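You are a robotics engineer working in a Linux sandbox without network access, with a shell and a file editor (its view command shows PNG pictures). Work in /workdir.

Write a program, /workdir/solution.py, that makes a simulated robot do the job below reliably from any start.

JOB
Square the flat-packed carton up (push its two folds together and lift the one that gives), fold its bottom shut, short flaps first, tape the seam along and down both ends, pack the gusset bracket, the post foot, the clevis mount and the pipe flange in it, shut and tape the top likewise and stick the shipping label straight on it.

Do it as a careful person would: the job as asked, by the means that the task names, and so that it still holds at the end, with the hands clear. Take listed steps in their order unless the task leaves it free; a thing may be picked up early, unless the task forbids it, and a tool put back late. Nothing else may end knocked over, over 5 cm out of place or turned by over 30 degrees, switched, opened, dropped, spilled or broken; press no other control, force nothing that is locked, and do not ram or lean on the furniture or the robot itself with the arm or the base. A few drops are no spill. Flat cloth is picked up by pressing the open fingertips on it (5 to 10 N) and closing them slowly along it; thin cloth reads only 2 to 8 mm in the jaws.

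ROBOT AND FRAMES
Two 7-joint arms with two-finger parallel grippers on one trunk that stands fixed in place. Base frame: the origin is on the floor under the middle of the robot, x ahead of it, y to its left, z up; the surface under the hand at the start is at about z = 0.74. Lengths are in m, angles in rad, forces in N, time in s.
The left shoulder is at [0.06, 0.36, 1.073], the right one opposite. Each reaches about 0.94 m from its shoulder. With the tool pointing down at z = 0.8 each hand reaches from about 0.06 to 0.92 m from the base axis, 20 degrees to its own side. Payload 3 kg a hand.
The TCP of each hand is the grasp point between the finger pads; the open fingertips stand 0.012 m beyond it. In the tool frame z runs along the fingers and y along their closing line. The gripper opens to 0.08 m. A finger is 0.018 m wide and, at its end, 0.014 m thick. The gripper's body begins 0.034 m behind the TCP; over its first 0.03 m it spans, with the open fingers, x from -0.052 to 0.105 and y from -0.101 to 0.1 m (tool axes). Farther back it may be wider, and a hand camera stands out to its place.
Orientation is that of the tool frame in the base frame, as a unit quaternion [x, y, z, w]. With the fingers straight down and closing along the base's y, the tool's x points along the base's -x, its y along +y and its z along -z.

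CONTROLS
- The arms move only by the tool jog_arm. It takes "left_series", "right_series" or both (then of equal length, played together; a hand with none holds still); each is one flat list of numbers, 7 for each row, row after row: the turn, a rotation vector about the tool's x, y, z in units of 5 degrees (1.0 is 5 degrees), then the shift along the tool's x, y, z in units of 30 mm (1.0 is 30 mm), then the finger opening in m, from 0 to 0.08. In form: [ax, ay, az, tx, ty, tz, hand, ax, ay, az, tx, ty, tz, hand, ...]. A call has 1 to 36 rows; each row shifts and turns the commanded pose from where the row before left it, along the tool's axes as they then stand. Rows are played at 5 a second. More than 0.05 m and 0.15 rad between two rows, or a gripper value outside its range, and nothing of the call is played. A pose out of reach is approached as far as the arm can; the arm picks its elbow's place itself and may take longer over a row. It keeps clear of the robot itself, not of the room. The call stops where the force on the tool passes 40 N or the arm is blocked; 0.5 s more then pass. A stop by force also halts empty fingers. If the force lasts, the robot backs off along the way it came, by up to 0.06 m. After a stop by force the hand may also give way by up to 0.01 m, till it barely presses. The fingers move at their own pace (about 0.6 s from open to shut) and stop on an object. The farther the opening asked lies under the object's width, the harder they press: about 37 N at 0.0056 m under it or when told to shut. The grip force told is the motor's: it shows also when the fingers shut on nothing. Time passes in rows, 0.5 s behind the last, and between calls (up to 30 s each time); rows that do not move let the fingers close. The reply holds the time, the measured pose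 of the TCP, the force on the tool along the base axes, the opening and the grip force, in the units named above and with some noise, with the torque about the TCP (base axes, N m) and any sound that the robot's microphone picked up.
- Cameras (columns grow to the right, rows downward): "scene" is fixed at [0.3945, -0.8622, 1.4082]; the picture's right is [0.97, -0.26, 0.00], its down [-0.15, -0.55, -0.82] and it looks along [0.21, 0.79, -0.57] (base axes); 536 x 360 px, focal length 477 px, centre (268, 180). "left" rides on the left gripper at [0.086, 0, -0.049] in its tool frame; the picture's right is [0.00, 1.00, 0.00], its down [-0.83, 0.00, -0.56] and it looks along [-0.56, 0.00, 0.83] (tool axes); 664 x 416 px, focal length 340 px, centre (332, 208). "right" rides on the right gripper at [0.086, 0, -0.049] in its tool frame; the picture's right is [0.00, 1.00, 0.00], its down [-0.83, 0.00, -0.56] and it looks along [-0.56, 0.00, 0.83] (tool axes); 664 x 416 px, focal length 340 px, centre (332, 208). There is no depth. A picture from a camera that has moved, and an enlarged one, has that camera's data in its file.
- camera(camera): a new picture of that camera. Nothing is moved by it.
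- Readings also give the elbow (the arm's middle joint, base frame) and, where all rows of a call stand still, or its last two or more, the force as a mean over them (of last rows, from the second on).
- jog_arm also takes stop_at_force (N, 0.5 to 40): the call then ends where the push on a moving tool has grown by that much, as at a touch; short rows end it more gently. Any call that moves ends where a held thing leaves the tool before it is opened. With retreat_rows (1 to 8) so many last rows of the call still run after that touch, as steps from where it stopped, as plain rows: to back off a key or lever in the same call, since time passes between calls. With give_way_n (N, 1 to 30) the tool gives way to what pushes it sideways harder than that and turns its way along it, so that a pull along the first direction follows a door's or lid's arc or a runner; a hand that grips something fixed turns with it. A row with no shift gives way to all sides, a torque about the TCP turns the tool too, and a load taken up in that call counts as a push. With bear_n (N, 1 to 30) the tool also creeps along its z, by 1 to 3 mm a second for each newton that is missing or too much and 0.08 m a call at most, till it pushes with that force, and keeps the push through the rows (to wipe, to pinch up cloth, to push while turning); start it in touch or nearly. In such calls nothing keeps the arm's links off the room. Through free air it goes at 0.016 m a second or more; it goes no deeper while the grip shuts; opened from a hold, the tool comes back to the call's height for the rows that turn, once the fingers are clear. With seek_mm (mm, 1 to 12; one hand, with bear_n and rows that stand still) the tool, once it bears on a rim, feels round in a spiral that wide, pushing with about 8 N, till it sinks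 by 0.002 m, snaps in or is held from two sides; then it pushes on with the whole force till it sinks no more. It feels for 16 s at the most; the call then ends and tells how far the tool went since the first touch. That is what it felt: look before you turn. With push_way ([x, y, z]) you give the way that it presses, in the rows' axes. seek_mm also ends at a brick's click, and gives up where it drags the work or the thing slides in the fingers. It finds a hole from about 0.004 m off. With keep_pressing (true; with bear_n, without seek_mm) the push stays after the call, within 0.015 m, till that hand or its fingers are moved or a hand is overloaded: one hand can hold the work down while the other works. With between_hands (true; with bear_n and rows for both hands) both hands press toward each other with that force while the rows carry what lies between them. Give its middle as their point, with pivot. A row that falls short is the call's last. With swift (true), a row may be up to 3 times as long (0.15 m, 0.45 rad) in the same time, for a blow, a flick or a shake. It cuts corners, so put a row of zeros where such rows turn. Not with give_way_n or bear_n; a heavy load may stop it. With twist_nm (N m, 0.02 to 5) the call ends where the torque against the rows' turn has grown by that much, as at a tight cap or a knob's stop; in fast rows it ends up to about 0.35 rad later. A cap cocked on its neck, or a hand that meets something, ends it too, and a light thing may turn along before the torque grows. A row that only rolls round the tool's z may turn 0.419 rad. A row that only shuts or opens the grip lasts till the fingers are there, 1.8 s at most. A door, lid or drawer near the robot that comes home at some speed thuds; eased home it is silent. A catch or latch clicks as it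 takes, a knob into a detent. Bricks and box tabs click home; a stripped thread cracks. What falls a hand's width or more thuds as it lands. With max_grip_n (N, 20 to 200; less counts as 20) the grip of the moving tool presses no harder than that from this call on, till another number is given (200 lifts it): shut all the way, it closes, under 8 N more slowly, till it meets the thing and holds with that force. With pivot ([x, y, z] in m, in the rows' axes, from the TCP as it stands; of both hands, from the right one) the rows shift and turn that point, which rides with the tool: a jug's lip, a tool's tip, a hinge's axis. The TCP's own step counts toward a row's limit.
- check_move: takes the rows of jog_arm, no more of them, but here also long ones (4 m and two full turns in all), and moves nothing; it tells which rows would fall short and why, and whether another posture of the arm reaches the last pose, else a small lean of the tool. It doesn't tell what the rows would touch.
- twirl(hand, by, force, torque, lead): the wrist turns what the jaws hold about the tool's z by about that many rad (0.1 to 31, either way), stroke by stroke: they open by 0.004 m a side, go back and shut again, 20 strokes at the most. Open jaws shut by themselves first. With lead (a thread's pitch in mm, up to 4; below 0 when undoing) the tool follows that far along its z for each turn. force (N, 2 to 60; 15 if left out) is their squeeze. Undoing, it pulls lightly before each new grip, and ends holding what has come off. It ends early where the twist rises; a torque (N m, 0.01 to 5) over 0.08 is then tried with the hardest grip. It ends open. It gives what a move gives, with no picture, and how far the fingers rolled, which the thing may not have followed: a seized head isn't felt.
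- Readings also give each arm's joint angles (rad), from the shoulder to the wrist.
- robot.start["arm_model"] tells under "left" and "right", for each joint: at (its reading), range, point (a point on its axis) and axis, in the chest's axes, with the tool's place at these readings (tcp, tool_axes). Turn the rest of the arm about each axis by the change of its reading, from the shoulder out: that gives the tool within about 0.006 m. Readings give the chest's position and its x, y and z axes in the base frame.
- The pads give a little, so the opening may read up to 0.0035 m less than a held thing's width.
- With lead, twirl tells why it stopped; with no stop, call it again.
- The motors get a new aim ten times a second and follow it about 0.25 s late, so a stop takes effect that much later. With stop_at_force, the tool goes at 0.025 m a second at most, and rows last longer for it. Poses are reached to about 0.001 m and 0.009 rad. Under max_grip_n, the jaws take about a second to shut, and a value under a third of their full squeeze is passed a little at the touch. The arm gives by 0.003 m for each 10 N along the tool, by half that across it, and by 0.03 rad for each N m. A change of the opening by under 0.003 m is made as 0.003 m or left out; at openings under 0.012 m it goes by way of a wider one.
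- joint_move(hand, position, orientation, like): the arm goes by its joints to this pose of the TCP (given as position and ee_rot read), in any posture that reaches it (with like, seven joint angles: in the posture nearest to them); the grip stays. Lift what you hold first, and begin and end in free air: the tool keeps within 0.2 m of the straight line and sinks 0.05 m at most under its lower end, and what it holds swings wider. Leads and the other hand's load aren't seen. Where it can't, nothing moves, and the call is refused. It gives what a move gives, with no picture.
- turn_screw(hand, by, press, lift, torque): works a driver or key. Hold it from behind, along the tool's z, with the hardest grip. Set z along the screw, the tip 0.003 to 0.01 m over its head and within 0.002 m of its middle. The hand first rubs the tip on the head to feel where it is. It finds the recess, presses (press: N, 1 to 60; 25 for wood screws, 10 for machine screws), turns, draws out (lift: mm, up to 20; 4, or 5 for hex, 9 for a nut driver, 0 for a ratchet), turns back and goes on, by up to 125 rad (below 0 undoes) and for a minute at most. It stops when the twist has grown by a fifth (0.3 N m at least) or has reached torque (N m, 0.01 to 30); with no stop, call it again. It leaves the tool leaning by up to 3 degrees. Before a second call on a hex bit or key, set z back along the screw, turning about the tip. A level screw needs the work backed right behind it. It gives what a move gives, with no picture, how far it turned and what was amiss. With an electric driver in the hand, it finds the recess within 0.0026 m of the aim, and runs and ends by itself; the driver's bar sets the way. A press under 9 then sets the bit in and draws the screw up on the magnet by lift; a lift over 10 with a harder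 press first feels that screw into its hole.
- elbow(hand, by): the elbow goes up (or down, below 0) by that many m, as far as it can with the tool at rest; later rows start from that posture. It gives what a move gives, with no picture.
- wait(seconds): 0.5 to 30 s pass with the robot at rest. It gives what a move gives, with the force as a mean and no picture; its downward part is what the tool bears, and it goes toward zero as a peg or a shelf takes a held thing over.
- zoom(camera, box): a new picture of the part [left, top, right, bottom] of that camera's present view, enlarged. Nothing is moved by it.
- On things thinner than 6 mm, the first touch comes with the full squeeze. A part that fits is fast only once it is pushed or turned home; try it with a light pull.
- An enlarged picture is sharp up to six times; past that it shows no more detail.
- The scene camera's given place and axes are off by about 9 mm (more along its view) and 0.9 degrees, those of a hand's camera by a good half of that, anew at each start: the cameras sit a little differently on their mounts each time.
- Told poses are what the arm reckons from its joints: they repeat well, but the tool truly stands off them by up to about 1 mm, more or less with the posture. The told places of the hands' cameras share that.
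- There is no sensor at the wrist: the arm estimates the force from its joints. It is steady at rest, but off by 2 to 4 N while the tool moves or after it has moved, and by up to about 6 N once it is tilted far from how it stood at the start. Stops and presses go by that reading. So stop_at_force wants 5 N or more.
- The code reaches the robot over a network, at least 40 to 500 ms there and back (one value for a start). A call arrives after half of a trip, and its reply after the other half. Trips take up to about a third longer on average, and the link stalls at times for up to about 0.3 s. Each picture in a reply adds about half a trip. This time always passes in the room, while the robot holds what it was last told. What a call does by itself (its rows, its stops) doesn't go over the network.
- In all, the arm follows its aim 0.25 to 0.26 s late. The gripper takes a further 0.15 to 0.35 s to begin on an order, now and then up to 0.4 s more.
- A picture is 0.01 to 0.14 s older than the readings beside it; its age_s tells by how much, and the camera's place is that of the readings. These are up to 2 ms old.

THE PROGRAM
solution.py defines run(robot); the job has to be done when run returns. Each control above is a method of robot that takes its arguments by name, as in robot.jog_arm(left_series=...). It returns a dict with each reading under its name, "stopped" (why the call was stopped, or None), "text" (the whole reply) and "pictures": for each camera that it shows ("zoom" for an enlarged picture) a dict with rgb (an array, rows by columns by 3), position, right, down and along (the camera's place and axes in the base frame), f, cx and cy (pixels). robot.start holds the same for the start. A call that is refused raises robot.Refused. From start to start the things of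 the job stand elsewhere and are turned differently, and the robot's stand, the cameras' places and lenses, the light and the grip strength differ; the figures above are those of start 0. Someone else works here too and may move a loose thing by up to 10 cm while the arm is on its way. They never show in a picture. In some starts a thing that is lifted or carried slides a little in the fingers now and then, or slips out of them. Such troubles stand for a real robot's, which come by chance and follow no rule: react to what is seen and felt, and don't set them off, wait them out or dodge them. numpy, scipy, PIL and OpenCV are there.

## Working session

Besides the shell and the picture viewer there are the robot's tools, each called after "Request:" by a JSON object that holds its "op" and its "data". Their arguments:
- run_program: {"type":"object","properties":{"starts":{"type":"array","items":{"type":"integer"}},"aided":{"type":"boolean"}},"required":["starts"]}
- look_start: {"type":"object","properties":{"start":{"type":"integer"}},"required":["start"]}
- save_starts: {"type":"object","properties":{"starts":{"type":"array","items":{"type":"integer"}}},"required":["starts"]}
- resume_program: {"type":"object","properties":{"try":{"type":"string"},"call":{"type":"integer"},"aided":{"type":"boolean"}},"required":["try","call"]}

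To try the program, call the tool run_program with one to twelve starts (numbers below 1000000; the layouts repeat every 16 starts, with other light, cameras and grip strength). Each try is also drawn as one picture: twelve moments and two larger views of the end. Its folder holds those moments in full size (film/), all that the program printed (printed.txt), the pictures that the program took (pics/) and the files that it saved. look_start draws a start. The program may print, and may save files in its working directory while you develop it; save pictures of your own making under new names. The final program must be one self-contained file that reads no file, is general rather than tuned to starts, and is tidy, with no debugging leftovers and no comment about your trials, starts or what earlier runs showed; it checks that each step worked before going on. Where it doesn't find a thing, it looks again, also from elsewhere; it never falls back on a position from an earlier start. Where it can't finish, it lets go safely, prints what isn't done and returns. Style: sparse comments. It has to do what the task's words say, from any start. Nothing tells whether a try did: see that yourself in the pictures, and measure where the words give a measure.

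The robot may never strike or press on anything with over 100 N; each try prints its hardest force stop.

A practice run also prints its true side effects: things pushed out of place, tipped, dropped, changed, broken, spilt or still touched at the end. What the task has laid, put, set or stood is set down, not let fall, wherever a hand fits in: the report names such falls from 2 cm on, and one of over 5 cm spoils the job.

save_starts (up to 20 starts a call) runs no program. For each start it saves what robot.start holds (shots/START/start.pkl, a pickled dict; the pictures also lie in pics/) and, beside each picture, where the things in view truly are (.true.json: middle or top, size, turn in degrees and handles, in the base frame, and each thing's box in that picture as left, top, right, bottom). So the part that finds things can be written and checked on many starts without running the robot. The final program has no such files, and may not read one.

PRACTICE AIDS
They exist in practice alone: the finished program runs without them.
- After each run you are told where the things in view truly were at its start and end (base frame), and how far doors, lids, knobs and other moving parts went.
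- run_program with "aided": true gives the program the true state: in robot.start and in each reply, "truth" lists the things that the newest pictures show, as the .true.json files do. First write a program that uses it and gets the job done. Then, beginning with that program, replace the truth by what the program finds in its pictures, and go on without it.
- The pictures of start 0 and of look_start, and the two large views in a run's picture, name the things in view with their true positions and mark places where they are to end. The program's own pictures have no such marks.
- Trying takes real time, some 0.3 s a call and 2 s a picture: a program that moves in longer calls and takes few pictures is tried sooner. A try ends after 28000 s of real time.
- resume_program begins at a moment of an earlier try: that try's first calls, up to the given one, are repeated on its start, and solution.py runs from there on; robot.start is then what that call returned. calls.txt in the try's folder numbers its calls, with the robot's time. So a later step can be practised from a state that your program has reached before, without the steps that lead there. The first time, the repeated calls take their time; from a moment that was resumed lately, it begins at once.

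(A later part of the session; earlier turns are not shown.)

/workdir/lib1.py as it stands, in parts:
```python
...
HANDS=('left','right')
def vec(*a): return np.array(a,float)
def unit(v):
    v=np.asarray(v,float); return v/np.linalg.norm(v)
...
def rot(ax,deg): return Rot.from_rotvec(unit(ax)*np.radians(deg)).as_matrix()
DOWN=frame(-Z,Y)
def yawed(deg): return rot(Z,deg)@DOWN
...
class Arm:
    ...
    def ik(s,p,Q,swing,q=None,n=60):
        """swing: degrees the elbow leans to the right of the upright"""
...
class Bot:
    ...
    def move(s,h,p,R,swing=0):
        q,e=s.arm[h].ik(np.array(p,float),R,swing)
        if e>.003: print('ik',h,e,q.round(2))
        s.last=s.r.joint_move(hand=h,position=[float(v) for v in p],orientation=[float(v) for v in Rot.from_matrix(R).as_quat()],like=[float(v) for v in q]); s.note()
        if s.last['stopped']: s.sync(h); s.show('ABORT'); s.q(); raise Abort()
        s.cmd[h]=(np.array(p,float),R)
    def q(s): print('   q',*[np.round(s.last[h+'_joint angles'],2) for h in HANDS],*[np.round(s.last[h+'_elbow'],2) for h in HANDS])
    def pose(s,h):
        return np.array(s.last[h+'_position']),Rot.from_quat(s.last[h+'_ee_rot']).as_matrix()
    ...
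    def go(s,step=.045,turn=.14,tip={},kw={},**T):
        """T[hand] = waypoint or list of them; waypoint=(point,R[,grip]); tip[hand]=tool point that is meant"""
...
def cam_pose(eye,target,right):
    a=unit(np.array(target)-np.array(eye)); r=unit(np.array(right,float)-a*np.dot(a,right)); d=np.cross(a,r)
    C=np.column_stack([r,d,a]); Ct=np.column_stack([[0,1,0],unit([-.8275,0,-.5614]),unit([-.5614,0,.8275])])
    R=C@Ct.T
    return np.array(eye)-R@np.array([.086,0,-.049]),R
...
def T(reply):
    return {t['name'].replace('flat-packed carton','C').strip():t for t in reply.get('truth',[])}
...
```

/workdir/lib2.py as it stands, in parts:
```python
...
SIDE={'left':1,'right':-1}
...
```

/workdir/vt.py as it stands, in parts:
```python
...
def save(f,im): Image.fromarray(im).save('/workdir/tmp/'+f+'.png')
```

```bash
cd /workdir; for f in e9 e18 e19 e20 e21; do echo "#### $f"; cat tmp/$f.py; done; cat chk.py vt.py last.sh m.py
```

```text
#### e9
def main(robot):
    b=Bot(robot); look(b,'scene')
    open_up(b,(.64,-.07),0,(.425,-.165),50)
    t=look(b,'scene','right'); print(brief(t))
    f=t['C back bottom flap']; e2=vec(*f['pivot'])-f['centre']; e2[2]=0
    C0=vec(.6,-.18,0)
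    stand(b,vec(*f['centre']),unit(e2),C0,-30,38)
    b.move('right',(.55,-.38,1.1),yawed(-30),20)
    t=look(b,'scene','right'); print(brief(t))
    shear(b,*state(t),C0,-30)
    t=look(b,'scene','right'); C,psi,th=state(t); print(C,psi,th)
    x=Box(C,psi,.917)
    short_flaps(b,x)
    t=look(b,'scene','right'); C,psi,th=state(t); print(C,psi,th)
    x=Box(C,psi,.917)
    long_flaps(b,x)
    t=look(b,'scene','right'); C,psi,th=state(t); print(C,psi,th)
    x=Box(C,psi,.917)
    b.go(right=((.55,-.45,1.1),None))
    hold(b,x)
    look(b,'scene','left')
#### e18
def main(robot):
    b=Bot(robot); x=Box((.601,-.1795,0),-29,.843)
    b.move('right',(.45,-.6,1.1),DOWN,20)
    def pack(c,az,w,e,gam,z,top=.778):
        R=yawed(az)@rot(Y,gam); p=vec(*c,top)
        b.move('left',p+.22*Z,R)
        b.go(left=(p+.03*Z,R,w+.02)); b.go(left=(p,R),step=.01); b.go(left=[(p,R,0)]*3); b.show('grip'); print(b.last['left_opening'])
        Q=rot(Z,x.psi)@rot(Y,-12*np.sign(e[0]))@yawed(-90)@rot(Y,gam); q=x.at(*e); q[2]=z
        b.go(left=(p+.22*Z,R),step=.03); b.move('left',vec(*q[:2],1.),Q); b.go(left=(vec(*q[:2],.85),Q),step=.03); b.show('over')
        b.go(left=(q,Q),step=.005,kw=dict(stop_at_force=6)); b.show('in'); b.pic('left'); b.pic('scene'); print([(n,t['centre']) for n,t in T(b.last).items() if 'C' not in n and abs(t['centre'][1]+.18)<.15])
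        b.go(left=[(None,None,w+.01)]*3); b.go(left=(b.cmd['left'][0]+.2*Z,None),step=.02); b.pic('left')
    pack((.511,.21),-106-90+0,.028,(-.042,.04),15,.79)
    pack(vec(.517,.029)+.0285*vec(cos(75),sin(75)),-105,.048,(.042,-.008),10,.79)
    pack((.642,.018),-134,.028,(.042,.035),15,.79,.775)
    pack((.655,.166),-90,.027,(-.042,-.018),0,.79,.776)
#### e19
def main(robot):
    b=Bot(robot); x=Box((.601,-.183,0),-27,.843); look(b,'scene')
    long_flaps(b,x,-69)
    x=upright(look(b,'scene','left','right'))
    tape(b,x,(.667,-.572),5)
    print(brief(look(b,'scene')))
#### e20
def slant(az,al):
    M=rot(Z,az); return frame(M@vec(cos(al),0,-sin(al)),-M@vec(sin(al),0,cos(al)))
def main(robot):
    b=Bot(robot); x=Box((.5996,-.1825,0),-26,.843)
    p,R=cam_pose(x.at(.2,-.13,.08),x.at(.1,0,-.04),rot(Z,x.psi-150)@X); b.move('right',p+.1*Z,R,20); b.go(right=(p,R)); zoom_at(robot,'right',b.pic('right'),x.at(.108,0,-.045),.14)
    b.go(right=(p+.15*Z,R)); b.move('right',(.45,-.6,1.1),DOWN,20)
    p,R=cam_pose(x.at(-.27,.03,.08),x.at(-.1,0,-.04),rot(Z,x.psi+90)@X); b.move('left',p+.1*Z,R); b.go(left=(p,R)); zoom_at(robot,'left',b.pic('left'),x.at(-.108,0,-.045),.14)
    b.go(left=(p+.15*Z,R))
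    R=slant(0,45); print(R.round(2)); tip={'left':(0,0,.012)}; e=vec(.693+.016,.06,.8155)
    b.move('left',e+vec(-.08,0,.15),R,15); b.q()
    b.go(left=(e+vec(-.06,0,0),R,.04),tip=tip,step=.03); b.pic('left'); b.go(left=(e,R),tip=tip,step=.01); b.pic('left'); b.show('at')
    b.go(left=[(e,R,.02),(e,R,.01),(e,R,0),(e,R,0)],tip=tip); b.show('pinch'); print(b.last['left_opening']); b.pic('left'); zoom_at(robot,'scene',b.pic('scene'),e,.25)
    b.go(left=(e+vec(0,0,.04),R),tip=tip,step=.006); b.show('peel'); b.pic('left')
    b.go(left=(e+vec(0,0,.15),R),tip=tip,step=.008); b.show('up'); b.pic('left'); zoom_at(robot,'scene',b.pic('scene'),e+.1*Z,.3); print([t for n,t in T(b.last).items() if 'label' in n])
#### e21
def slant(az,al):
    M=rot(Z,az); return frame(M@vec(cos(al),0,-sin(al)),-M@vec(sin(al),0,cos(al)))
def main(robot):
    b=Bot(robot); x=Box((.5996,-.1825,0),-26,.845); b.grip['left']=0; tip={'left':(0,0,.012),'right':PAD}; y=.035
    R=slant(x.psi,45)
    def L(a,r=.096): return x.at(.057-r*cos(a),y,r*sin(a)),R
    def see(): b.pic('left'); b.pic('right'); t=T(b.last).get('shipping label'); print(t and ((rot(Z,-x.psi)@(t['centre']-x.at(0,0))).round(4),t['yaw'],t['tilt'],t['foot_top_z']))
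    b.go(left=(L(55)[0]+.04*Z,R),tip=tip,step=.03); b.show('over'); b.q()
    p,Q=cam_pose(x.at(.1,-.2,.13),x.at(0,y,.02),-rot(Z,x.psi)@X); b.move('right',p,Q,20); see()
    b.go(left=L(55),tip=tip,step=.005); see()
    b.go(left=[L(a) for a in (50,45,40,35,30)],tip=tip,step=.005); see()
    b.go(left=[L(a,.095) for a in (25,20,15,12)],tip=tip,step=.005); b.show('down'); see()
    Q=rot(Z,x.psi)@rot(Y,20)@yawed(180); D=lambda e,z:(x.at(e,y,z+.0115),Q,.035)
    b.go(right=(p+.1*Z,None)); b.move('right',x.at(.15,-.1,.2),Q,20)
    b.go(right=[D(.07,.08),D(.045,.01)],tip=tip,step=.02); b.go(right=D(.045,-.004),tip=tip,step=.003); b.show('press'); see()
    b.go(right=[D(.045,.006),D(.015,.006),D(.015,-.004)],tip=tip,step=.004); b.show('press'); see()
    b.go(left=[(None,None,.012)]*3); see()
    b.go(left=(b.cmd['left'][0]+rot(Z,x.psi)@vec(-.02,0,0),None),step=.003); b.show('back'); see()
    b.go(left=(b.cmd['left'][0]+rot(Z,x.psi)@vec(-.03,0,.01),None),step=.004); b.show('back'); see()
    b.go(left=(b.cmd['left'][0]+rot(Z,x.psi)@vec(-.06,.1,.1),None),step=.03); see()
    b.go(right=[w for e in (-.015,-.045) for w in (D(e+.03,.01),D(e,.01),D(e,-.004))]+[D(-.04,.2)],tip=tip,step=.004); see()
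import sys; sys.path.insert(0,'/workdir')
exec(open('/workdir/lib1.py').read()); exec(open('/workdir/lib2.py').read())
ARM={h:Arm(MODEL[h],vec(0,0,1.073)) for h in HANDS}
def segs(h,q):
    x,R,P,A=ARM[h].fk(np.array(q)); fl=x-R[:,2]*.103
    return dict(upper=(P[1],P[3]),fore=(P[3],P[5]),wr=(P[5],P[6]),l7=(P[6],fl),hand=(x-R[:,2]*.07-R[:,1]*.07,x-R[:,2]*.07+R[:,1]*.07),cam=(x-R[:,2]*.06,x-R[:,2]*.06+R[:,0]*.09))
def dist(a,b):
    t=np.linspace(0,1,25)[:,None]; p=a[0]+(a[1]-a[0])*t; q=b[0]+(b[1]-b[0])*t
    return np.linalg.norm(p[:,None]-q[None],axis=2).min()
def gaps(ql,qr,n=3):
    a,b=segs('left',ql),segs('right',qr); w=dict(upper=.075,fore=.075,wr=.06,l7=.055,hand=.032,cam=.02)
    d=sorted((dist(a[i],b[j])-w[i]-w[j],i,j) for i in a for j in b)
    return ' '.join('%s-%s:%d'%(i,j,x*1000) for x,i,j in d[:n])
def one(h,p,R,sw):
    q,e=ARM[h].ik(np.array(p),R,sw); a=ARM[h]; m=np.minimum(q-a.lim[:,0],a.lim[:,1]-q); P=a.fk(q)[2]
    return q,'%s e%d q4=%.2f j%d:%.2f el(%.2f,%.2f)'%(h[0],e*1000,q[3],np.argmin(m)+1,m.min(),P[3][1],P[3][2])
def pair(tag,l,r,sl=0,sr=30):
    ql,a=one('left',l[0],l[1],sl); qr,b=one('right',r[0],r[1],sr); print(tag,a,'|',b,'|',gaps(ql,qr,2))
import json,numpy as np,cv2
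from PIL import Image
from lib0 import *
def load(f):
    f=f[:-4] if f.endswith('.png') else f
    d={k:np.array(v) if isinstance(v,list) else v for k,v in json.load(open(f+'.json')).items()}; d['rgb']=np.array(Image.open(f+'.png').convert('RGB')); return d
def ortho(pic,o,u,v,ur,vr,res,grid=.01):
    """plane o+a*u+b*v; image right=u, up=v"""
    a=np.arange(ur[0],ur[1],res); b=np.arange(vr[1],vr[0],-res); A,B=np.meshgrid(a,b)
    P=np.array(o)+A[...,None]*np.array(u)+B[...,None]*np.array(v); uv=(proj(pic,P)-.5).astype('f4')
    im=cv2.remap(pic['rgb'],uv[...,0],uv[...,1],cv2.INTER_CUBIC)
    if grid:
        ov=im.copy()
        for x in np.arange(np.ceil(ur[0]/grid),ur[1]/grid):
            c=int(round((x*grid-ur[0])/res)); cv2.line(ov,(c,0),(c,im.shape[0]),(0,255,255) if x%5==0 else (0,0,0),1)
        for y in np.arange(np.ceil(vr[0]/grid),vr[1]/grid):
            c=int(round((vr[1]-y*grid)/res)); cv2.line(ov,(0,c),(im.shape[1],c),(0,255,255) if y%5==0 else (0,0,0),1)
        im=cv2.addWeighted(im,.75,ov,.25,0)
        for x in np.arange(np.ceil(ur[0]/grid/5),ur[1]/grid/5): cv2.putText(im,'%d'%round(x*grid*5000),(int((x*grid*5-ur[0])/res)+2,12),0,.4,(255,0,0))
        for y in np.arange(np.ceil(vr[0]/grid/5),vr[1]/grid/5): cv2.putText(im,'%d'%round(y*grid*5000),(2,int((vr[1]-y*grid*5)/res)-2),0,.4,(255,0,0))
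    return im
def save(f,im): Image.fromarray(im).save('/workdir/tmp/'+f+'.png')
#!/bin/bash
# last.sh pattern cols scale [n] : montage of the newest run's pictures
d=$(ls -d /workdir/runs/* | tail -1); [ -n "$RUN" ] && d=$(ls -d /workdir/runs/$RUN* | tail -1)
cd $d/pics; /workdir/m.py /workdir/tmp/a.png $2 $3 $(ls *.png | grep -E "$1" | grep -v ^000 | tail -${4:-40})
#!/usr/bin/env python3
"""m.py out cols scale files... : montage"""
import sys
from PIL import Image, ImageDraw
out,cols,sc=sys.argv[1],int(sys.argv[2]),float(sys.argv[3])
fs=sys.argv[4:]
ims=[Image.open(f).convert('RGB') for f in fs]
ims=[i.resize((int(i.width*sc),int(i.height*sc)),Image.LANCZOS) for i in ims]
w=max(i.width for i in ims);h=max(i.height for i in ims)
M=Image.new('RGB',(w*cols,h*((len(ims)+cols-1)//cols)))
for k,i in enumerate(ims):
    ImageDraw.Draw(i).text((3,3),fs[k].split('/')[-1][:-4],fill=(255,255,0))
    M.paste(i,(k%cols*w,k//cols*h))
M.save(out); print(M.size)
```

```bash
cd /workdir; python3 m.py tmp/a.png 4 0.9 $(for i in 0 1 2 3 4 5 6 7 8 9 10 11 12 13 14 15; do ls shots/$i/pics/*scene.png | head -1; done); ls shots/0/pics; cat shots/0/pics/*scene*.true.json | head -c 3000; ls runs | tail -3; ls runs/$(ls runs | tail -1)
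```

```text
(1928, 1296)
000_left.json
000_left.png
000_left.true.json
000_right.json
000_right.png
000_right.true.json
000_scene.json
000_scene.png
000_scene.true.json
{"time_s": 0.0, "things": [{"name": "flat-packed carton", "centre": [0.654, -0.143, 0.742], "size": [0.21, 0.101, 0.004], "yaw": -102.0, "tilt": 0, "foot_top_z": [0.74, 0.743]}, {"name": "gusset bracket", "centre": [0.476, -0.092, 0.759], "size": [0.06, 0.048, 0.038], "yaw": 95.0, "tilt": 0, "foot_top_z": [0.74, 0.778], "box": [198, 224, 227, 247]}, {"name": "flat-packed carton inside", "top": [0.611, -0.134, 0.818], "size": [0.198, 0.138], "yaw": -102.0}, {"name": "post foot", "centre": [0.454, 0.173, 0.759], "size": [0.07, 0.05, 0.038], "yaw": -78.0, "tilt": 0, "foot_top_z": [0.74, 0.778], "box": [172, 152, 200, 179]}, {"name": "clevis mount", "centre": [0.464, 0.054, 0.759], "size": [0.064, 0.044, 0.038], "yaw": 125.0, "tilt": 0, "foot_top_z": [0.74, 0.778], "box": [181, 179, 212, 206]}, {"name": "pipe flange", "centre": [0.566, 0.156, 0.758], "size": [0.054, 0.054, 0.036], "yaw": 127.0, "tilt": 0, "foot_top_z": [0.74, 0.776], "box": [221, 152, 242, 172]}, {"name": "shipping label", "centre": [0.7, 0.06, 0.815], "size": [0.076, 0.114, 0.0], "yaw": -90.0, "tilt": 0, "foot_top_z": [0.814, 0.816], "box": [272, 143, 306, 165]}, {"name": "flat-packed carton back wall", "centre": [0.623, -0.29, 0.751], "moves": "turns", "axis": [-0.98, 0.21, 0.0], "pivot": [0.601, -0.393, 0.749], "now": 178.0, "shut_open": [90.0, 0.0], "box": [278, 246, 351, 339]}, {"name": "flat-packed carton right wall", "centre": [0.617, -0.319, 0.744], "moves": "turns", "axis": [-0.98, 0.21, 0.0], "pivot": [0.632, -0.246, 0.743], "now": 2.0, "shut_open": [90.0, 0.0], "box": [290, 336, 349, 340]}, {"name": "flat-packed carton back top flap",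 "centre": [0.71, -0.308, 0.751], "handles": [[0.739, -0.314, 0.751]], "moves": "turns", "axis": [0.21, 0.98, 0.0], "pivot": [0.673, -0.3, 0.751], "now": 0.0, "shut_open": [90.0, 0.0], "box": [331, 245, 397, 334]}, {"name": "flat-packed carton back bottom flap", "centre": [0.536, -0.271, 0.751], "handles": [[0.5, -0.298, 0.751]], "moves": "turns", "axis": [-0.21, -0.98, 0.0], "pivot": [0.573, -0.279, 0.751], "now": 0.0, "shut_open": [90.0, 0.0], "box": [240, 249, 287, 339]}, {"name": "flat-packed carton right top flap", "centre": [0.7, -0.337, 0.744], "handles": [[0.729, -0.343, 0.744]], "moves": "turns", "axis": [-0.21, -0.98, 0.03], "pivot": [0.662, -0.329, 0.744], "now": -0.0, "shut_open": [90.0, 0.0], "box": [351, 332, 394, 335]}, {"name": "flat-packed carton right bottom flap", "centre": [0.534, -0.302, 0.744], "handles": [[0.509, -0.272, 0.744]], "moves": "turns", "axis": [0.21, 0.98, -0.03], "pivot": [0.571, -0.31, 0.744], "now": -0.0, "shut_open": [90.0, 0.0], "box": [243, 337, 287, 341]}, {"name": "small crate", "centre": [0.66, 0.33, 0.777], "size": [0.3, 0.2, 0.075], "yaw": 1.0, "tilt": 0, "foot_top_z": [0.74, 0.815], "box": [192, 91, 300, 152]}, {"name": "flat-packed carton left wall", "centre": [0.66, -0.114, 0.748], "moves": "turns", "axis": [-0.98, 0.21, 0.0], "pivot": [0.645, -0.187, 0.749], "now": 2.0, "shut_open": [90.0, 0.0]043_start10
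044_start10
045_start10
calls.txt
film
film.png
pics
printed.txt
solution.py
```

View /workdir/tmp/a.png

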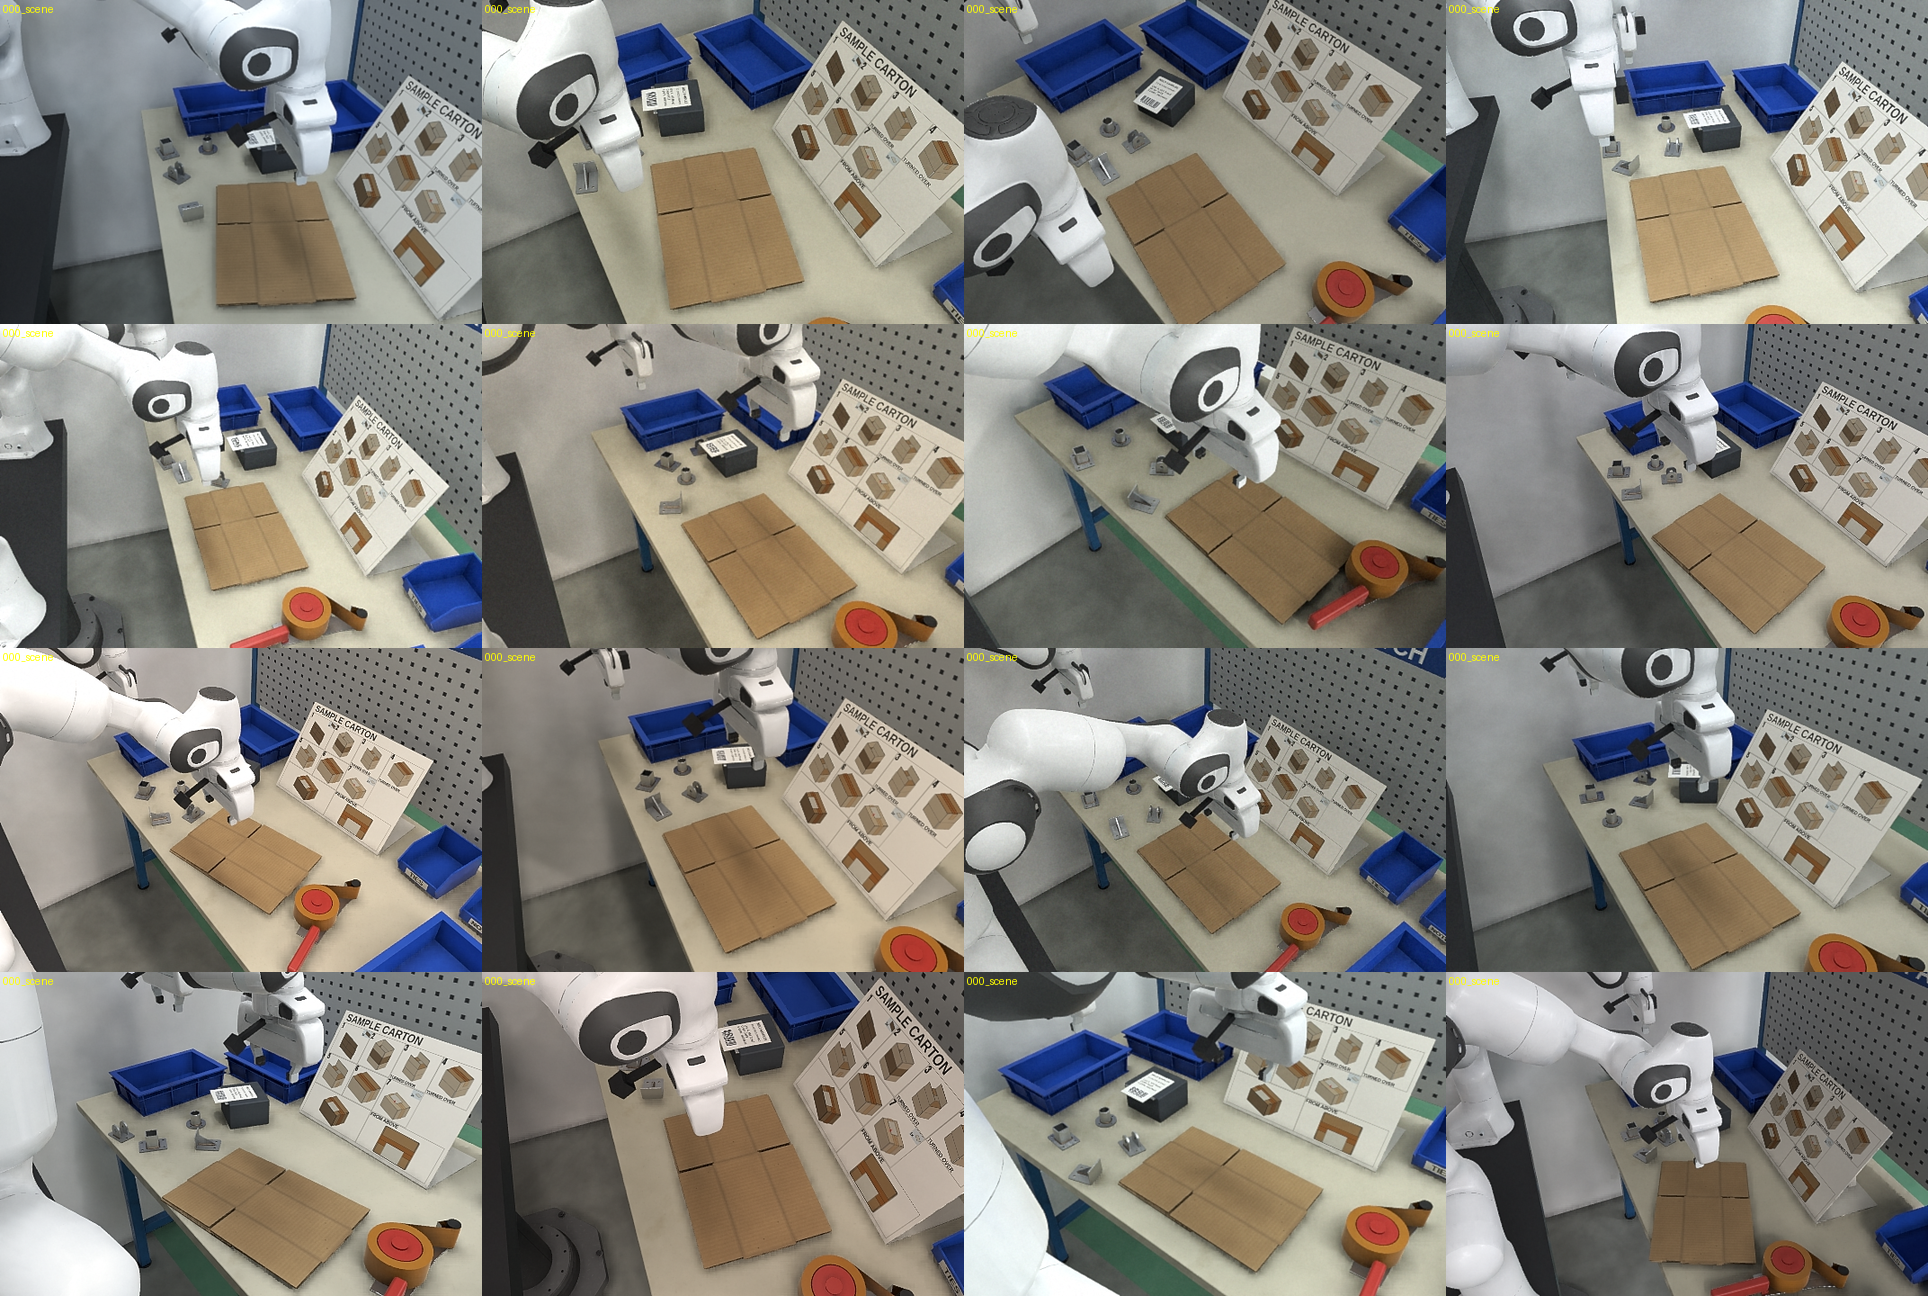

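```bash
cd /workdir; python3 -c "
from PIL import Image
im=Image.open('shots/13/pics/000_scene.png').crop((330,0,536,300)).resize((206*4,1200),Image.LANCZOS); im.save('tmp/a.png')"; ls pics | head; ls tmp; cat runs/045_start10/printed.txt | tail -30
```

```text
a.png
b.png
c1.py
c2.py
c3.py
e1.py
e10.py
e11.py
e12.py
e13.py
e14.py
e15.py
e16.py
e17.py
e18.py
e19.py
e2.py
e20.py
e21.py
e3.py
e4.py
e5.py
e6.py
e7.py
e8.py
e9.py
g.py
k1.py
k2.py
map.py
mont.py
p.png
scene0.png
scene1.png
v1.py
over t633 l:[ 609 -148  971] e[ 0  0 -1] F[ 0  0 -1] r:[ 450 -600 1100] e[0 0 0] F[-3 -2 -1] C[0.57, -0.254, 0.792] y154 t90 bt:90 bw:93 ft:90 lt:90 lw:87 rt:90 rw:87 
   q [ 0.83  0.54 -0.18  1.79 -1.07  0.12 -3.42] [ 0.28 -0.41 -0.76  2.3  -0.3   1.17 -0.31] [0.23 0.2  1.3 ] [ 0.01 -0.43  1.39]
(array([0.0251, 0.0362, 0.084 ]), -116.0, 55, [0.883, 0.974])
(array([0.0255, 0.0353, 0.045 ]), -116.0, 54, [0.845, 0.934])
(array([0.0103, 0.0368, 0.029 ]), -116.0, 31, [0.844, 0.904])
down t646 l:[ 575 -132  874] e[ 0 -1  1] F[ 2 -1  0] r:[ 614 -308  979] e[0 0 0] F[-4 -4  2] C[0.57, -0.254, 0.792] y154 t90 bt:90 bw:93 ft:90 lt:90 lw:87 rt:90 rw:87 
(array([0.0045, 0.035 , 0.015 ]), -116.0, 6, [0.845, 0.876])
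press t656 l:[ 575 -131  872] e[ 0  0 -1] F[ 2  0 -4] r:[ 656 -171  860] e[0 0 4] F[-6  0  9] C[0.57, -0.253, 0.793] y154 t90 bt:90 bw:93 ft:90 lt:90 lw:87 rw:87 
(array([0.0041, 0.0359, 0.014 ]), -116.0, 3, [0.845, 0.874])
press t660 l:[ 575 -131  873] e[0 0 0] F[ 2  0 -1] r:[ 630 -159  860] e[ 0 -1  5] F[-6 -3 12] C[0.571, -0.253, 0.792] y154 t90 bt:90 bw:93 ft:90 lt:90 lw:87 rw:87 
(array([0.0041, 0.0359, 0.015 ]), -116.0, 5, [0.845, 0.876])
(array([0.0018, 0.0359, 0.013 ]), -116.0, 5, [0.845, 0.871])
back t665 l:[ 557 -123  873] e[0 0 0] F[0 0 0] r:[ 630 -159  860] e[ 0 -1  5] F[-6 -3 12] C[0.571, -0.252, 0.792] y154 t90 bt:90 bw:93 ft:90 lw:87 rw:87 
(array([-0.0017,  0.0364,  0.001 ]), -116.0, 5, [0.845, 0.848])
back t668 l:[ 530 -110  883] e[0 0 0] F[0 0 0] r:[ 630 -159  860] e[ 0 -1  5] F[-6 -4 11] C[0.571, -0.252, 0.792] y154 t90 bt:90 bw:93 ft:90 lw:87 rt:90 rw:87 
(array([-0.0017,  0.0364,  0.001 ]), -116.0, 5, [0.845, 0.848])
(array([-0.0017,  0.0364,  0.001 ]), -116.0, 5, [0.845, 0.848])
(array([-0.0017,  0.0364,  0.    ]), -116.0, 0, [0.845, 0.845])
```

View /workdir/runs/045_start10/film.png

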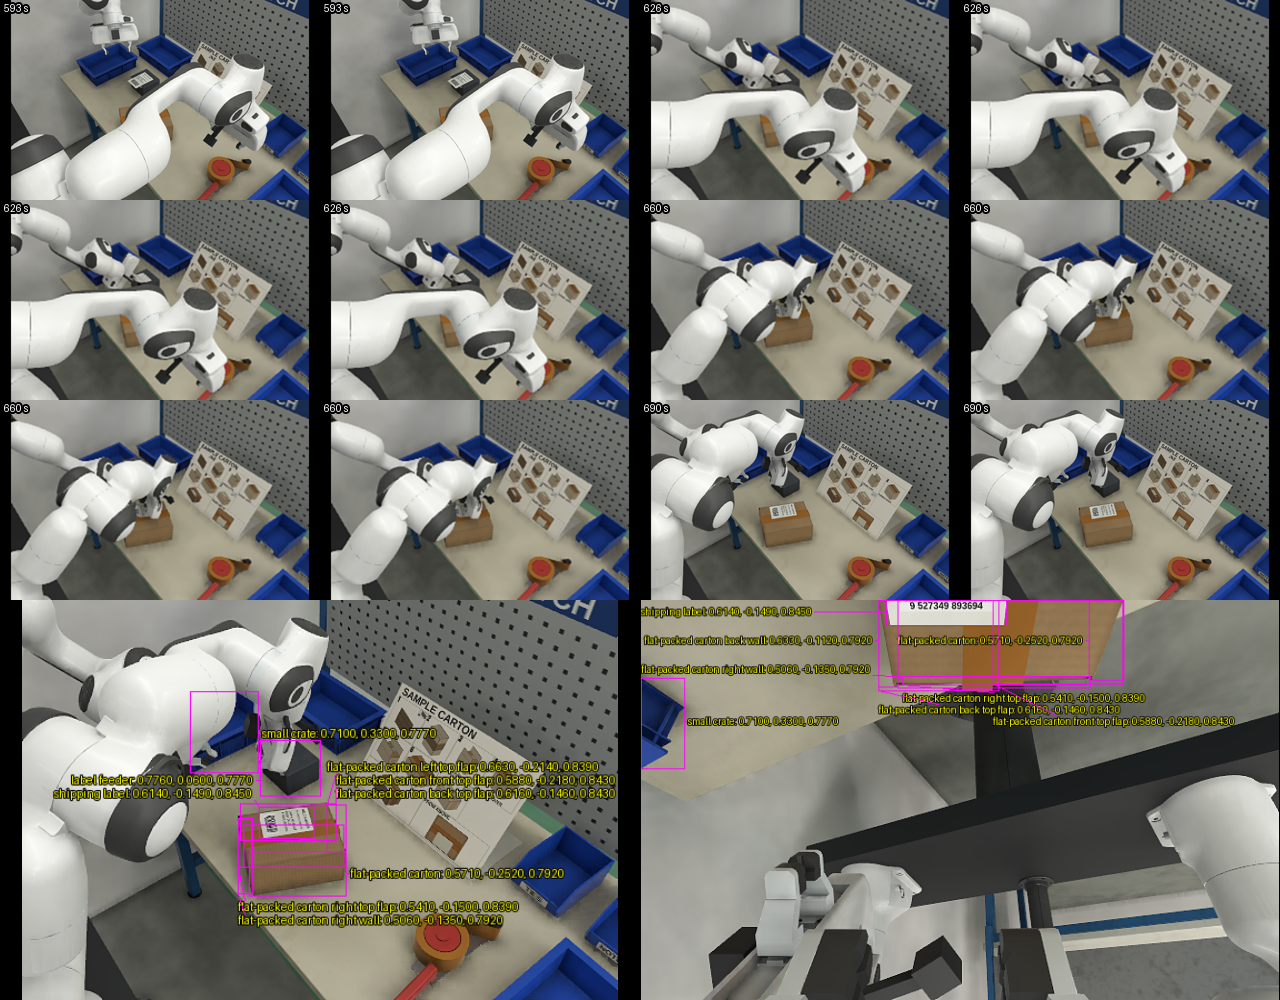

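```bash
cd /workdir; ls runs; ls runs/001*/pics | head -30
```

```text
002_start1
003_start8
004_start8
005_start10
006_start14
007_start10
007_start13
007_start14
008_start10
009_start10
010_start10
011_start10
012_start10
014_start10
014_start26
014_start42
014_start58
014_start74
014_start90
015_start10
016_start10
017_start10
018_start10
019_start10
020_start10
021_start10
022_start10
023_start10
024_start10
025_start10
026_start10
027_start10
028_start10
029_start10
030_start10
031_start10
032_start10
033_start10
034_start10
035_start10
036_start10
037_start10
038_start10
039_start10
040_start10
041_start10
042_start10
043_start10
044_start10
045_start10ls: cannot access 'runs/001*/pics': No such file or directory
```

View /workdir/tmp/p.png

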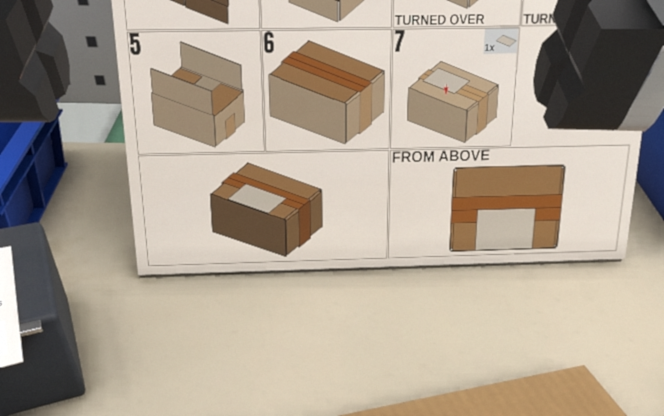

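```bash
cd /workdir; cat > tmp/s1.py <<'E'
import pickle
def main(robot):
    b=Bot(robot); b.note=lambda:None; D=[]
    def shot(tag,cam,box=None):
        r=robot.camera(camera=cam) if box is None else robot.zoom(camera=cam,box=box)
        p=r['pictures'][cam if box is None else 'zoom']
        D.append(dict(tag=tag,cam=cam,pic={k:(np.array(v) if k!='rgb' else cv2.imencode('.png',v)[1]) for k,v in p.items()},truth=r.get('truth'),tool=b.pose(cam) if cam!='scene' else None,time=r.get('time')))
        t.update(T(r)); return p
    def view(h,eye,tg,az=0):
        p,R=cam_pose(eye,tg,rot(Z,az)@Y); b.move(h,p,R,20 if h=='right' else 0); robot.wait(seconds=.5)
    t=T(robot.start)
    try:
        b.go(**{h:(b.cmd[h][0]+.08*Z,None) for h in HANDS})
        view('left',(.42,.14,1.22),(.62,.12,.74)); view('right',(.42,-.48,1.22),(.62,-.45,.74))
        L=shot('over','left'); shot('over','right'); shot('over','scene')
        for k,box in enumerate(([166,0,498,208],[166,104,498,312])): shot('overz%d'%k,'left',box)
        f=t['C']; c=vec(*f['centre'])+rot(Z,f['yaw'])@vec(.075,0,0); print('carton',c.round(3),f['yaw'])
        for h in HANDS:
            s=SIDE[h]; home=b.cmd[h]
            view(h,c+(-.17,s*.03,.38),c+(.02,0,0)); shot('c0',h)
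            view(h,c+(-.06,s*.2,.42),c,-90*s); shot('c1',h)
            view(h,c+(-.02,s*.08,.40),c+(.03,0,0),-25*s); shot('c2',h)
            b.move(h,vec(.42,.3 if s>0 else -.55,1.15),DOWN,20 if s<0 else 0)
        g=t['tape gun']; c=vec(*g['centre'])
        view('right',c+(-.14,0,.33),c); shot('g0','right')
        view('right',c+(-.05,-.1,.3),c,60); shot('g1','right')
        b.move('right',vec(.42,-.55,1.15),DOWN,20)
        c=vec(*t['shipping label']['centre']); view('left',c+(-.15,0,.22),c); shot('l0','left')
        for n in ('gusset bracket','post foot','clevis mount','pipe flange'):
            c=vec(*t[n]['centre']); az=(t[n]['yaw']+150)%180-150
            b.move('left',c+.22*Z,yawed(az)); b.go(left=(c+.13*Z,None)); shot('h '+n,'left'); b.go(left=(c+.22*Z,None))
        view('left',(.42,.14,1.22),(.62,.12,.74)); shot('over2','left')
        view('left',(.58,.3,1.15),(.58,.08,.74),-90); shot('side','left'); shot('sidez','left',[166,104,498,312]); shot('end','scene')
    finally:
        pickle.dump(D,open('survey.pkl','wb'))
E
cat lib1.py lib2.py lib3.py tmp/s1.py > solution.py; grep -o '"name": "[^"]*"' -h shots/*/pics/*.true.json | sort | uniq -c | sort -rn | awk '{$1="";print}' | tr '\n' ' '
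```

```text
 "name": "shipping label"  "name": "post foot"  "name": "pipe flange"  "name": "gusset bracket"  "name": "flat-packed carton"  "name": "flat-packed carton left wall"  "name": "flat-packed carton inside"  "name": "flat-packed carton back wall"  "name": "clevis mount"  "name": "flat-packed carton front bottom flap"  "name": "flat-packed carton back bottom flap"  "name": "flat-packed carton left bottom flap"  "name": "flat-packed carton back top flap"  "name": "small crate"  "name": "flat-packed carton front top flap"  "name": "flat-packed carton right wall"  "name": "flat-packed carton right bottom flap"  "name": "flat-packed carton left top flap"  "name": "label feeder"  "name": "flat-packed carton right top flap"  "name": "red tape gun" 
```

Request:
{"op": "run_program", "data": {"starts": [2,12], "aided": true}}

```text
start 2: the program crashed; ended at 8 s after 11 calls; force stops 0; side effects: none; picture: runs/046_start2/film.png
truly, at the start (base frame, m): flat-packed carton middle [0.728, -0.143, 0.742], turned -98.0 degrees; gusset bracket middle [0.659, 0.039, 0.759], turned -94.0 degrees; flat-packed carton inside top [0.684, -0.137, 0.818], turned -98.0 degrees; post foot middle [0.636, 0.136, 0.759], turned -84.0 degrees; clevis mount middle [0.77, 0.068, 0.759], turned 177.0 degrees; pipe flange middle [0.744, 0.152, 0.758], turned -90.0 degrees; shipping label middle [0.881, 0.11, 0.815], turned -74.0 degrees; flat-packed carton back bottom flap middle [0.618, -0.279, 0.751], turned to 0.0 degrees (shut 90.0, open 0.0); flat-packed carton right bottom flap middle [0.617, -0.309, 0.744], turned to -0.0 degrees (shut 90.0, open 0.0); flat-packed carton front bottom flap middle [0.64, -0.13, 0.742], turned to 0.0 degrees (shut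 90.0, open 0.0); flat-packed carton left bottom flap middle [0.648, -0.101, 0.748], turned to 0.0 degrees (shut 90.0, open 0.0); flat-packed carton back wall middle [0.706, -0.292, 0.751], turned to 178.0 degrees (shut 90.0, open 0.0); flat-packed carton left wall middle [0.732, -0.113, 0.748], turned to 2.0 degrees (shut 90.0, open 0.0); small crate middle [0.81, 0.38, 0.777], turned 1.0 degrees; flat-packed carton back top flap middle [0.794, -0.304, 0.751], turned to 0.0 degrees (shut 90.0, open 0.0); flat-packed carton front top flap middle [0.816, -0.156, 0.742], turned to 0.0 degrees (shut 90.0, open 0.0)
truly, at the end (base frame, m): flat-packed carton middle [0.728, -0.143, 0.742], turned -98.0 degrees; gusset bracket middle [0.659, 0.039, 0.759], turned -94.0 degrees; flat-packed carton inside top [0.684, -0.137, 0.818], turned -98.0 degrees; post foot middle [0.636, 0.136, 0.759], turned -84.0 degrees; clevis mount middle [0.77, 0.068, 0.759], turned 177.0 degrees; pipe flange middle [0.744, 0.152, 0.758], turned -90.0 degrees; shipping label middle [0.881, 0.11, 0.815], turned -74.0 degrees
truly, parts that move: flat-packed carton back bottom flap turns from 90 (shut) to 0 (open) degrees: 0 at the start, 0 to 0 on the way, 0 at the end; flat-packed carton right bottom flap turns from 90 (shut) to 0 (open) degrees: -0 at the start, -0 to -0 on the way, -0 at the end; flat-packed carton front bottom flap turns from 90 (shut) to 0 (open) degrees: 0 at the start, 0 to 0 on the way, 0 at the end; flat-packed carton left bottom flap turns from 90 (shut) to 0 (open) degrees: 0 at the start, 0 to 0 on the way, 0 at the end; flat-packed carton back wall turns from 90 (shut) to 0 (open) degrees: 178 at the start, 178 to 178 on the way, 178 at the end; flat-packed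 carton left wall turns from 90 (shut) to 0 (open) degrees: 2 at the start, 2 to 2 on the way, 2 at the end; flat-packed carton back top flap turns from 90 (shut) to 0 (open) degrees: 0 at the start, 0 to 0 on the way, 0 at the end; flat-packed carton front top flap turns from 90 (shut) to 0 (open) degrees: 0 at the start, 0 to 0 on the way, 0 at the end
carton [ 0.718 -0.217  0.742] -98.0
ik left 0.020461129266347317 [ 0.59  1.17  0.79  0.35 -0.58  1.74  0.82]
Traceback (most recent call last):
  File "solution.py", line 136, in run
    try: main(robot)
         ~~~~^^^^^^^
  File "solution.py", line 394, in main
    view(h,c+(-.17,s*.03,.38),c+(.02,0,0)); shot('c0',h)
    ~~~~^^^^^^^^^^^^^^^^^^^^^^^^^^^^^^^^^^
  File "solution.py", line 384, in view
    p,R=cam_pose(eye,tg,rot(Z,az)@Y); b.move(h,p,R,20 if h=='right' else 0); robot.wait(seconds=.5)
                                      ~~~~~~^^^^^^^^^^^^^^^^^^^^^^^^^^^^^^^
  File "solution.py", line 50, in move
    s.last=s.r.joint_move(hand=h,position=[float(v) for v in p],orientation=[float(v) for v in Rot.from_matrix(R).as_quat()],like=[float(v) for v in q]); s.note()
           ~~~~~~~~~~~~~~^^^^^^^^^^^^^^^^^^^^^^^^^^^^^^^^^^^^^^^^^^^^^^^^^^^^^^^^^^^^^^^^^^^^^^^^^^^^^^^^^^^^^^^^^^^^^^^^^^^^^^^^^^^^^^^^^^^^^^^^^^^^^^^
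Refused: it found no way there; nothing moved

start 12: the program crashed; ended at 39 s after 30 calls; force stops 0; side effects: none; picture: runs/046_start12/film.png
truly, at the start (base frame, m): flat-packed carton middle [0.49, -0.084, 0.742], turned -78.0 degrees; gusset bracket middle [0.54, 0.106, 0.759], turned -42.0 degrees; flat-packed carton inside top [0.446, -0.093, 0.818], turned -78.0 degrees; post foot middle [0.427, 0.19, 0.759], turned 157.0 degrees; clevis mount middle [0.383, 0.286, 0.759], turned -78.0 degrees; pipe flange middle [0.569, 0.214, 0.758], turned -164.0 degrees; shipping label middle [0.671, 0.179, 0.815], turned -112.0 degrees; flat-packed carton left top flap middle [0.567, -0.037, 0.748], turned to 0.0 degrees (shut 90.0, open 0.0); flat-packed carton front top flap middle [0.577, -0.066, 0.742], turned to 0.0 degrees (shut 90.0, open 0.0); flat-packed carton back top flap middle [0.607, -0.213, 0.751], turned to 0.0 degrees (shut 90.0, open 0.0); flat-packed carton left wall middle [0.484, -0.054, 0.748], turned to 2.0 degrees (shut 90.0, open 0.0); flat-packed carton back wall middle [0.52, -0.23, 0.751], turned to 178.0 degrees (shut 90.0, open 0.0); small crate middle [0.61, 0.43, 0.777], turned 1.0 degrees; flat-packed carton right wall middle [0.526, -0.26, 0.744], turned to 2.0 degrees (shut 90.0, open 0.0); flat-packed carton left bottom flap middle [0.401, -0.071, 0.748], turned to 0.0 degrees (shut 90.0, open 0.0); flat-packed carton front bottom flap middle [0.403, -0.101, 0.742], turned to 0.0 degrees (shut 90.0, open 0.0)
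truly, at the end (base frame, m): flat-packed carton middle [0.49, -0.084, 0.742], turned -78.0 degrees; gusset bracket middle [0.54, 0.106, 0.759], turned -42.0 degrees; flat-packed carton inside top [0.446, -0.093, 0.818], turned -78.0 degrees; post foot middle [0.427, 0.19, 0.759], turned 157.0 degrees; clevis mount middle [0.383, 0.286, 0.759], turned -78.0 degrees; pipe flange middle [0.569, 0.214, 0.758], turned -164.0 degrees; shipping label middle [0.671, 0.179, 0.815], turned -112.0 degrees; red tape gun middle [0.562, -0.439, 0.769], turned 16.0 degrees; small crate middle [0.61, 0.43, 0.777], turned 1.0 degrees
truly, parts that move: flat-packed carton left top flap turns from 90 (shut) to 0 (open) degrees: 0 at the start, 0 to 0 on the way, 0 at the end; flat-packed carton front top flap turns from 90 (shut) to 0 (open) degrees: 0 at the start, 0 to 0 on the way, 0 at the end; flat-packed carton back top flap turns from 90 (shut) to 0 (open) degrees: 0 at the start, 0 to 0 on the way, 0 at the end; flat-packed carton left wall turns from 90 (shut) to 0 (open) degrees: 2 at the start, 2 to 2 on the way, 2 at the end; flat-packed carton back wall turns from 90 (shut) to 0 (open) degrees: 178 at the start, 178 to 178 on the way, 178 at the end; flat-packed carton right wall turns from 90 (shut) to 0 (open) degrees: 2 at the start, 2 to 2 on the way, 2 at the end; flat-packed carton left bottom flap turns from 90 (shut) to 0 (open) degrees: 0 at the start, 0 to 0 on the way, 0 at the end; flat-packed carton front bottom flap turns from 90 (shut) to 0 (open) degrees: 0 at the start, 0 to 0 on the way, 0 at the end
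carton [ 0.506 -0.157  0.742] -78.0
Traceback (most recent call last):
  File "solution.py", line 136, in run
    try: main(robot)
         ~~~~^^^^^^^
  File "solution.py", line 398, in main
    g=t['tape gun']; c=vec(*g['centre'])
      ~^^^^^^^^^^^^
KeyError: 'tape gun'
```

```bash
cd /workdir; python3 - <<'E'
s=open('tmp/s1.py').read()
s=s.replace("""        p,R=cam_pose(eye,tg,rot(Z,az)@Y); b.move(h,p,R,20 if h=='right' else 0); robot.wait(seconds=.5)""",
"""        eye=np.array(eye,float); sw=20 if h=='right' else 0
        for i in range(12):
            p,R=cam_pose(eye,tg,rot(Z,az)@Y); q,e=b.arm[h].ik(p,R,sw); a=b.arm[h]
            if e<.001 and q[3]>.7 and min((q-a.lim[:,0]).min(),(a.lim[:,1]-q).min())>.1: break
            eye=eye+.025*unit(vec(.06,.36*SIDE[h],eye[2])-eye)
        b.move(h,p,R,sw); robot.wait(seconds=.5)""").replace("t['tape gun']","t['red tape gun']")
s=s.replace("b.move('left',c+.22*Z,yawed(az)); b.go(left=(c+.13*Z,None)); shot('h '+n,'left'); b.go(left=(c+.22*Z,None))","view('left',c+rot(Z,az)@vec(-.09,0,.2),c,az); shot('h '+n,'left')")
open('tmp/s1.py','w').write(s)
E
cat lib1.py lib2.py lib3.py tmp/s1.py > solution.py
```

```text
(no output)
```

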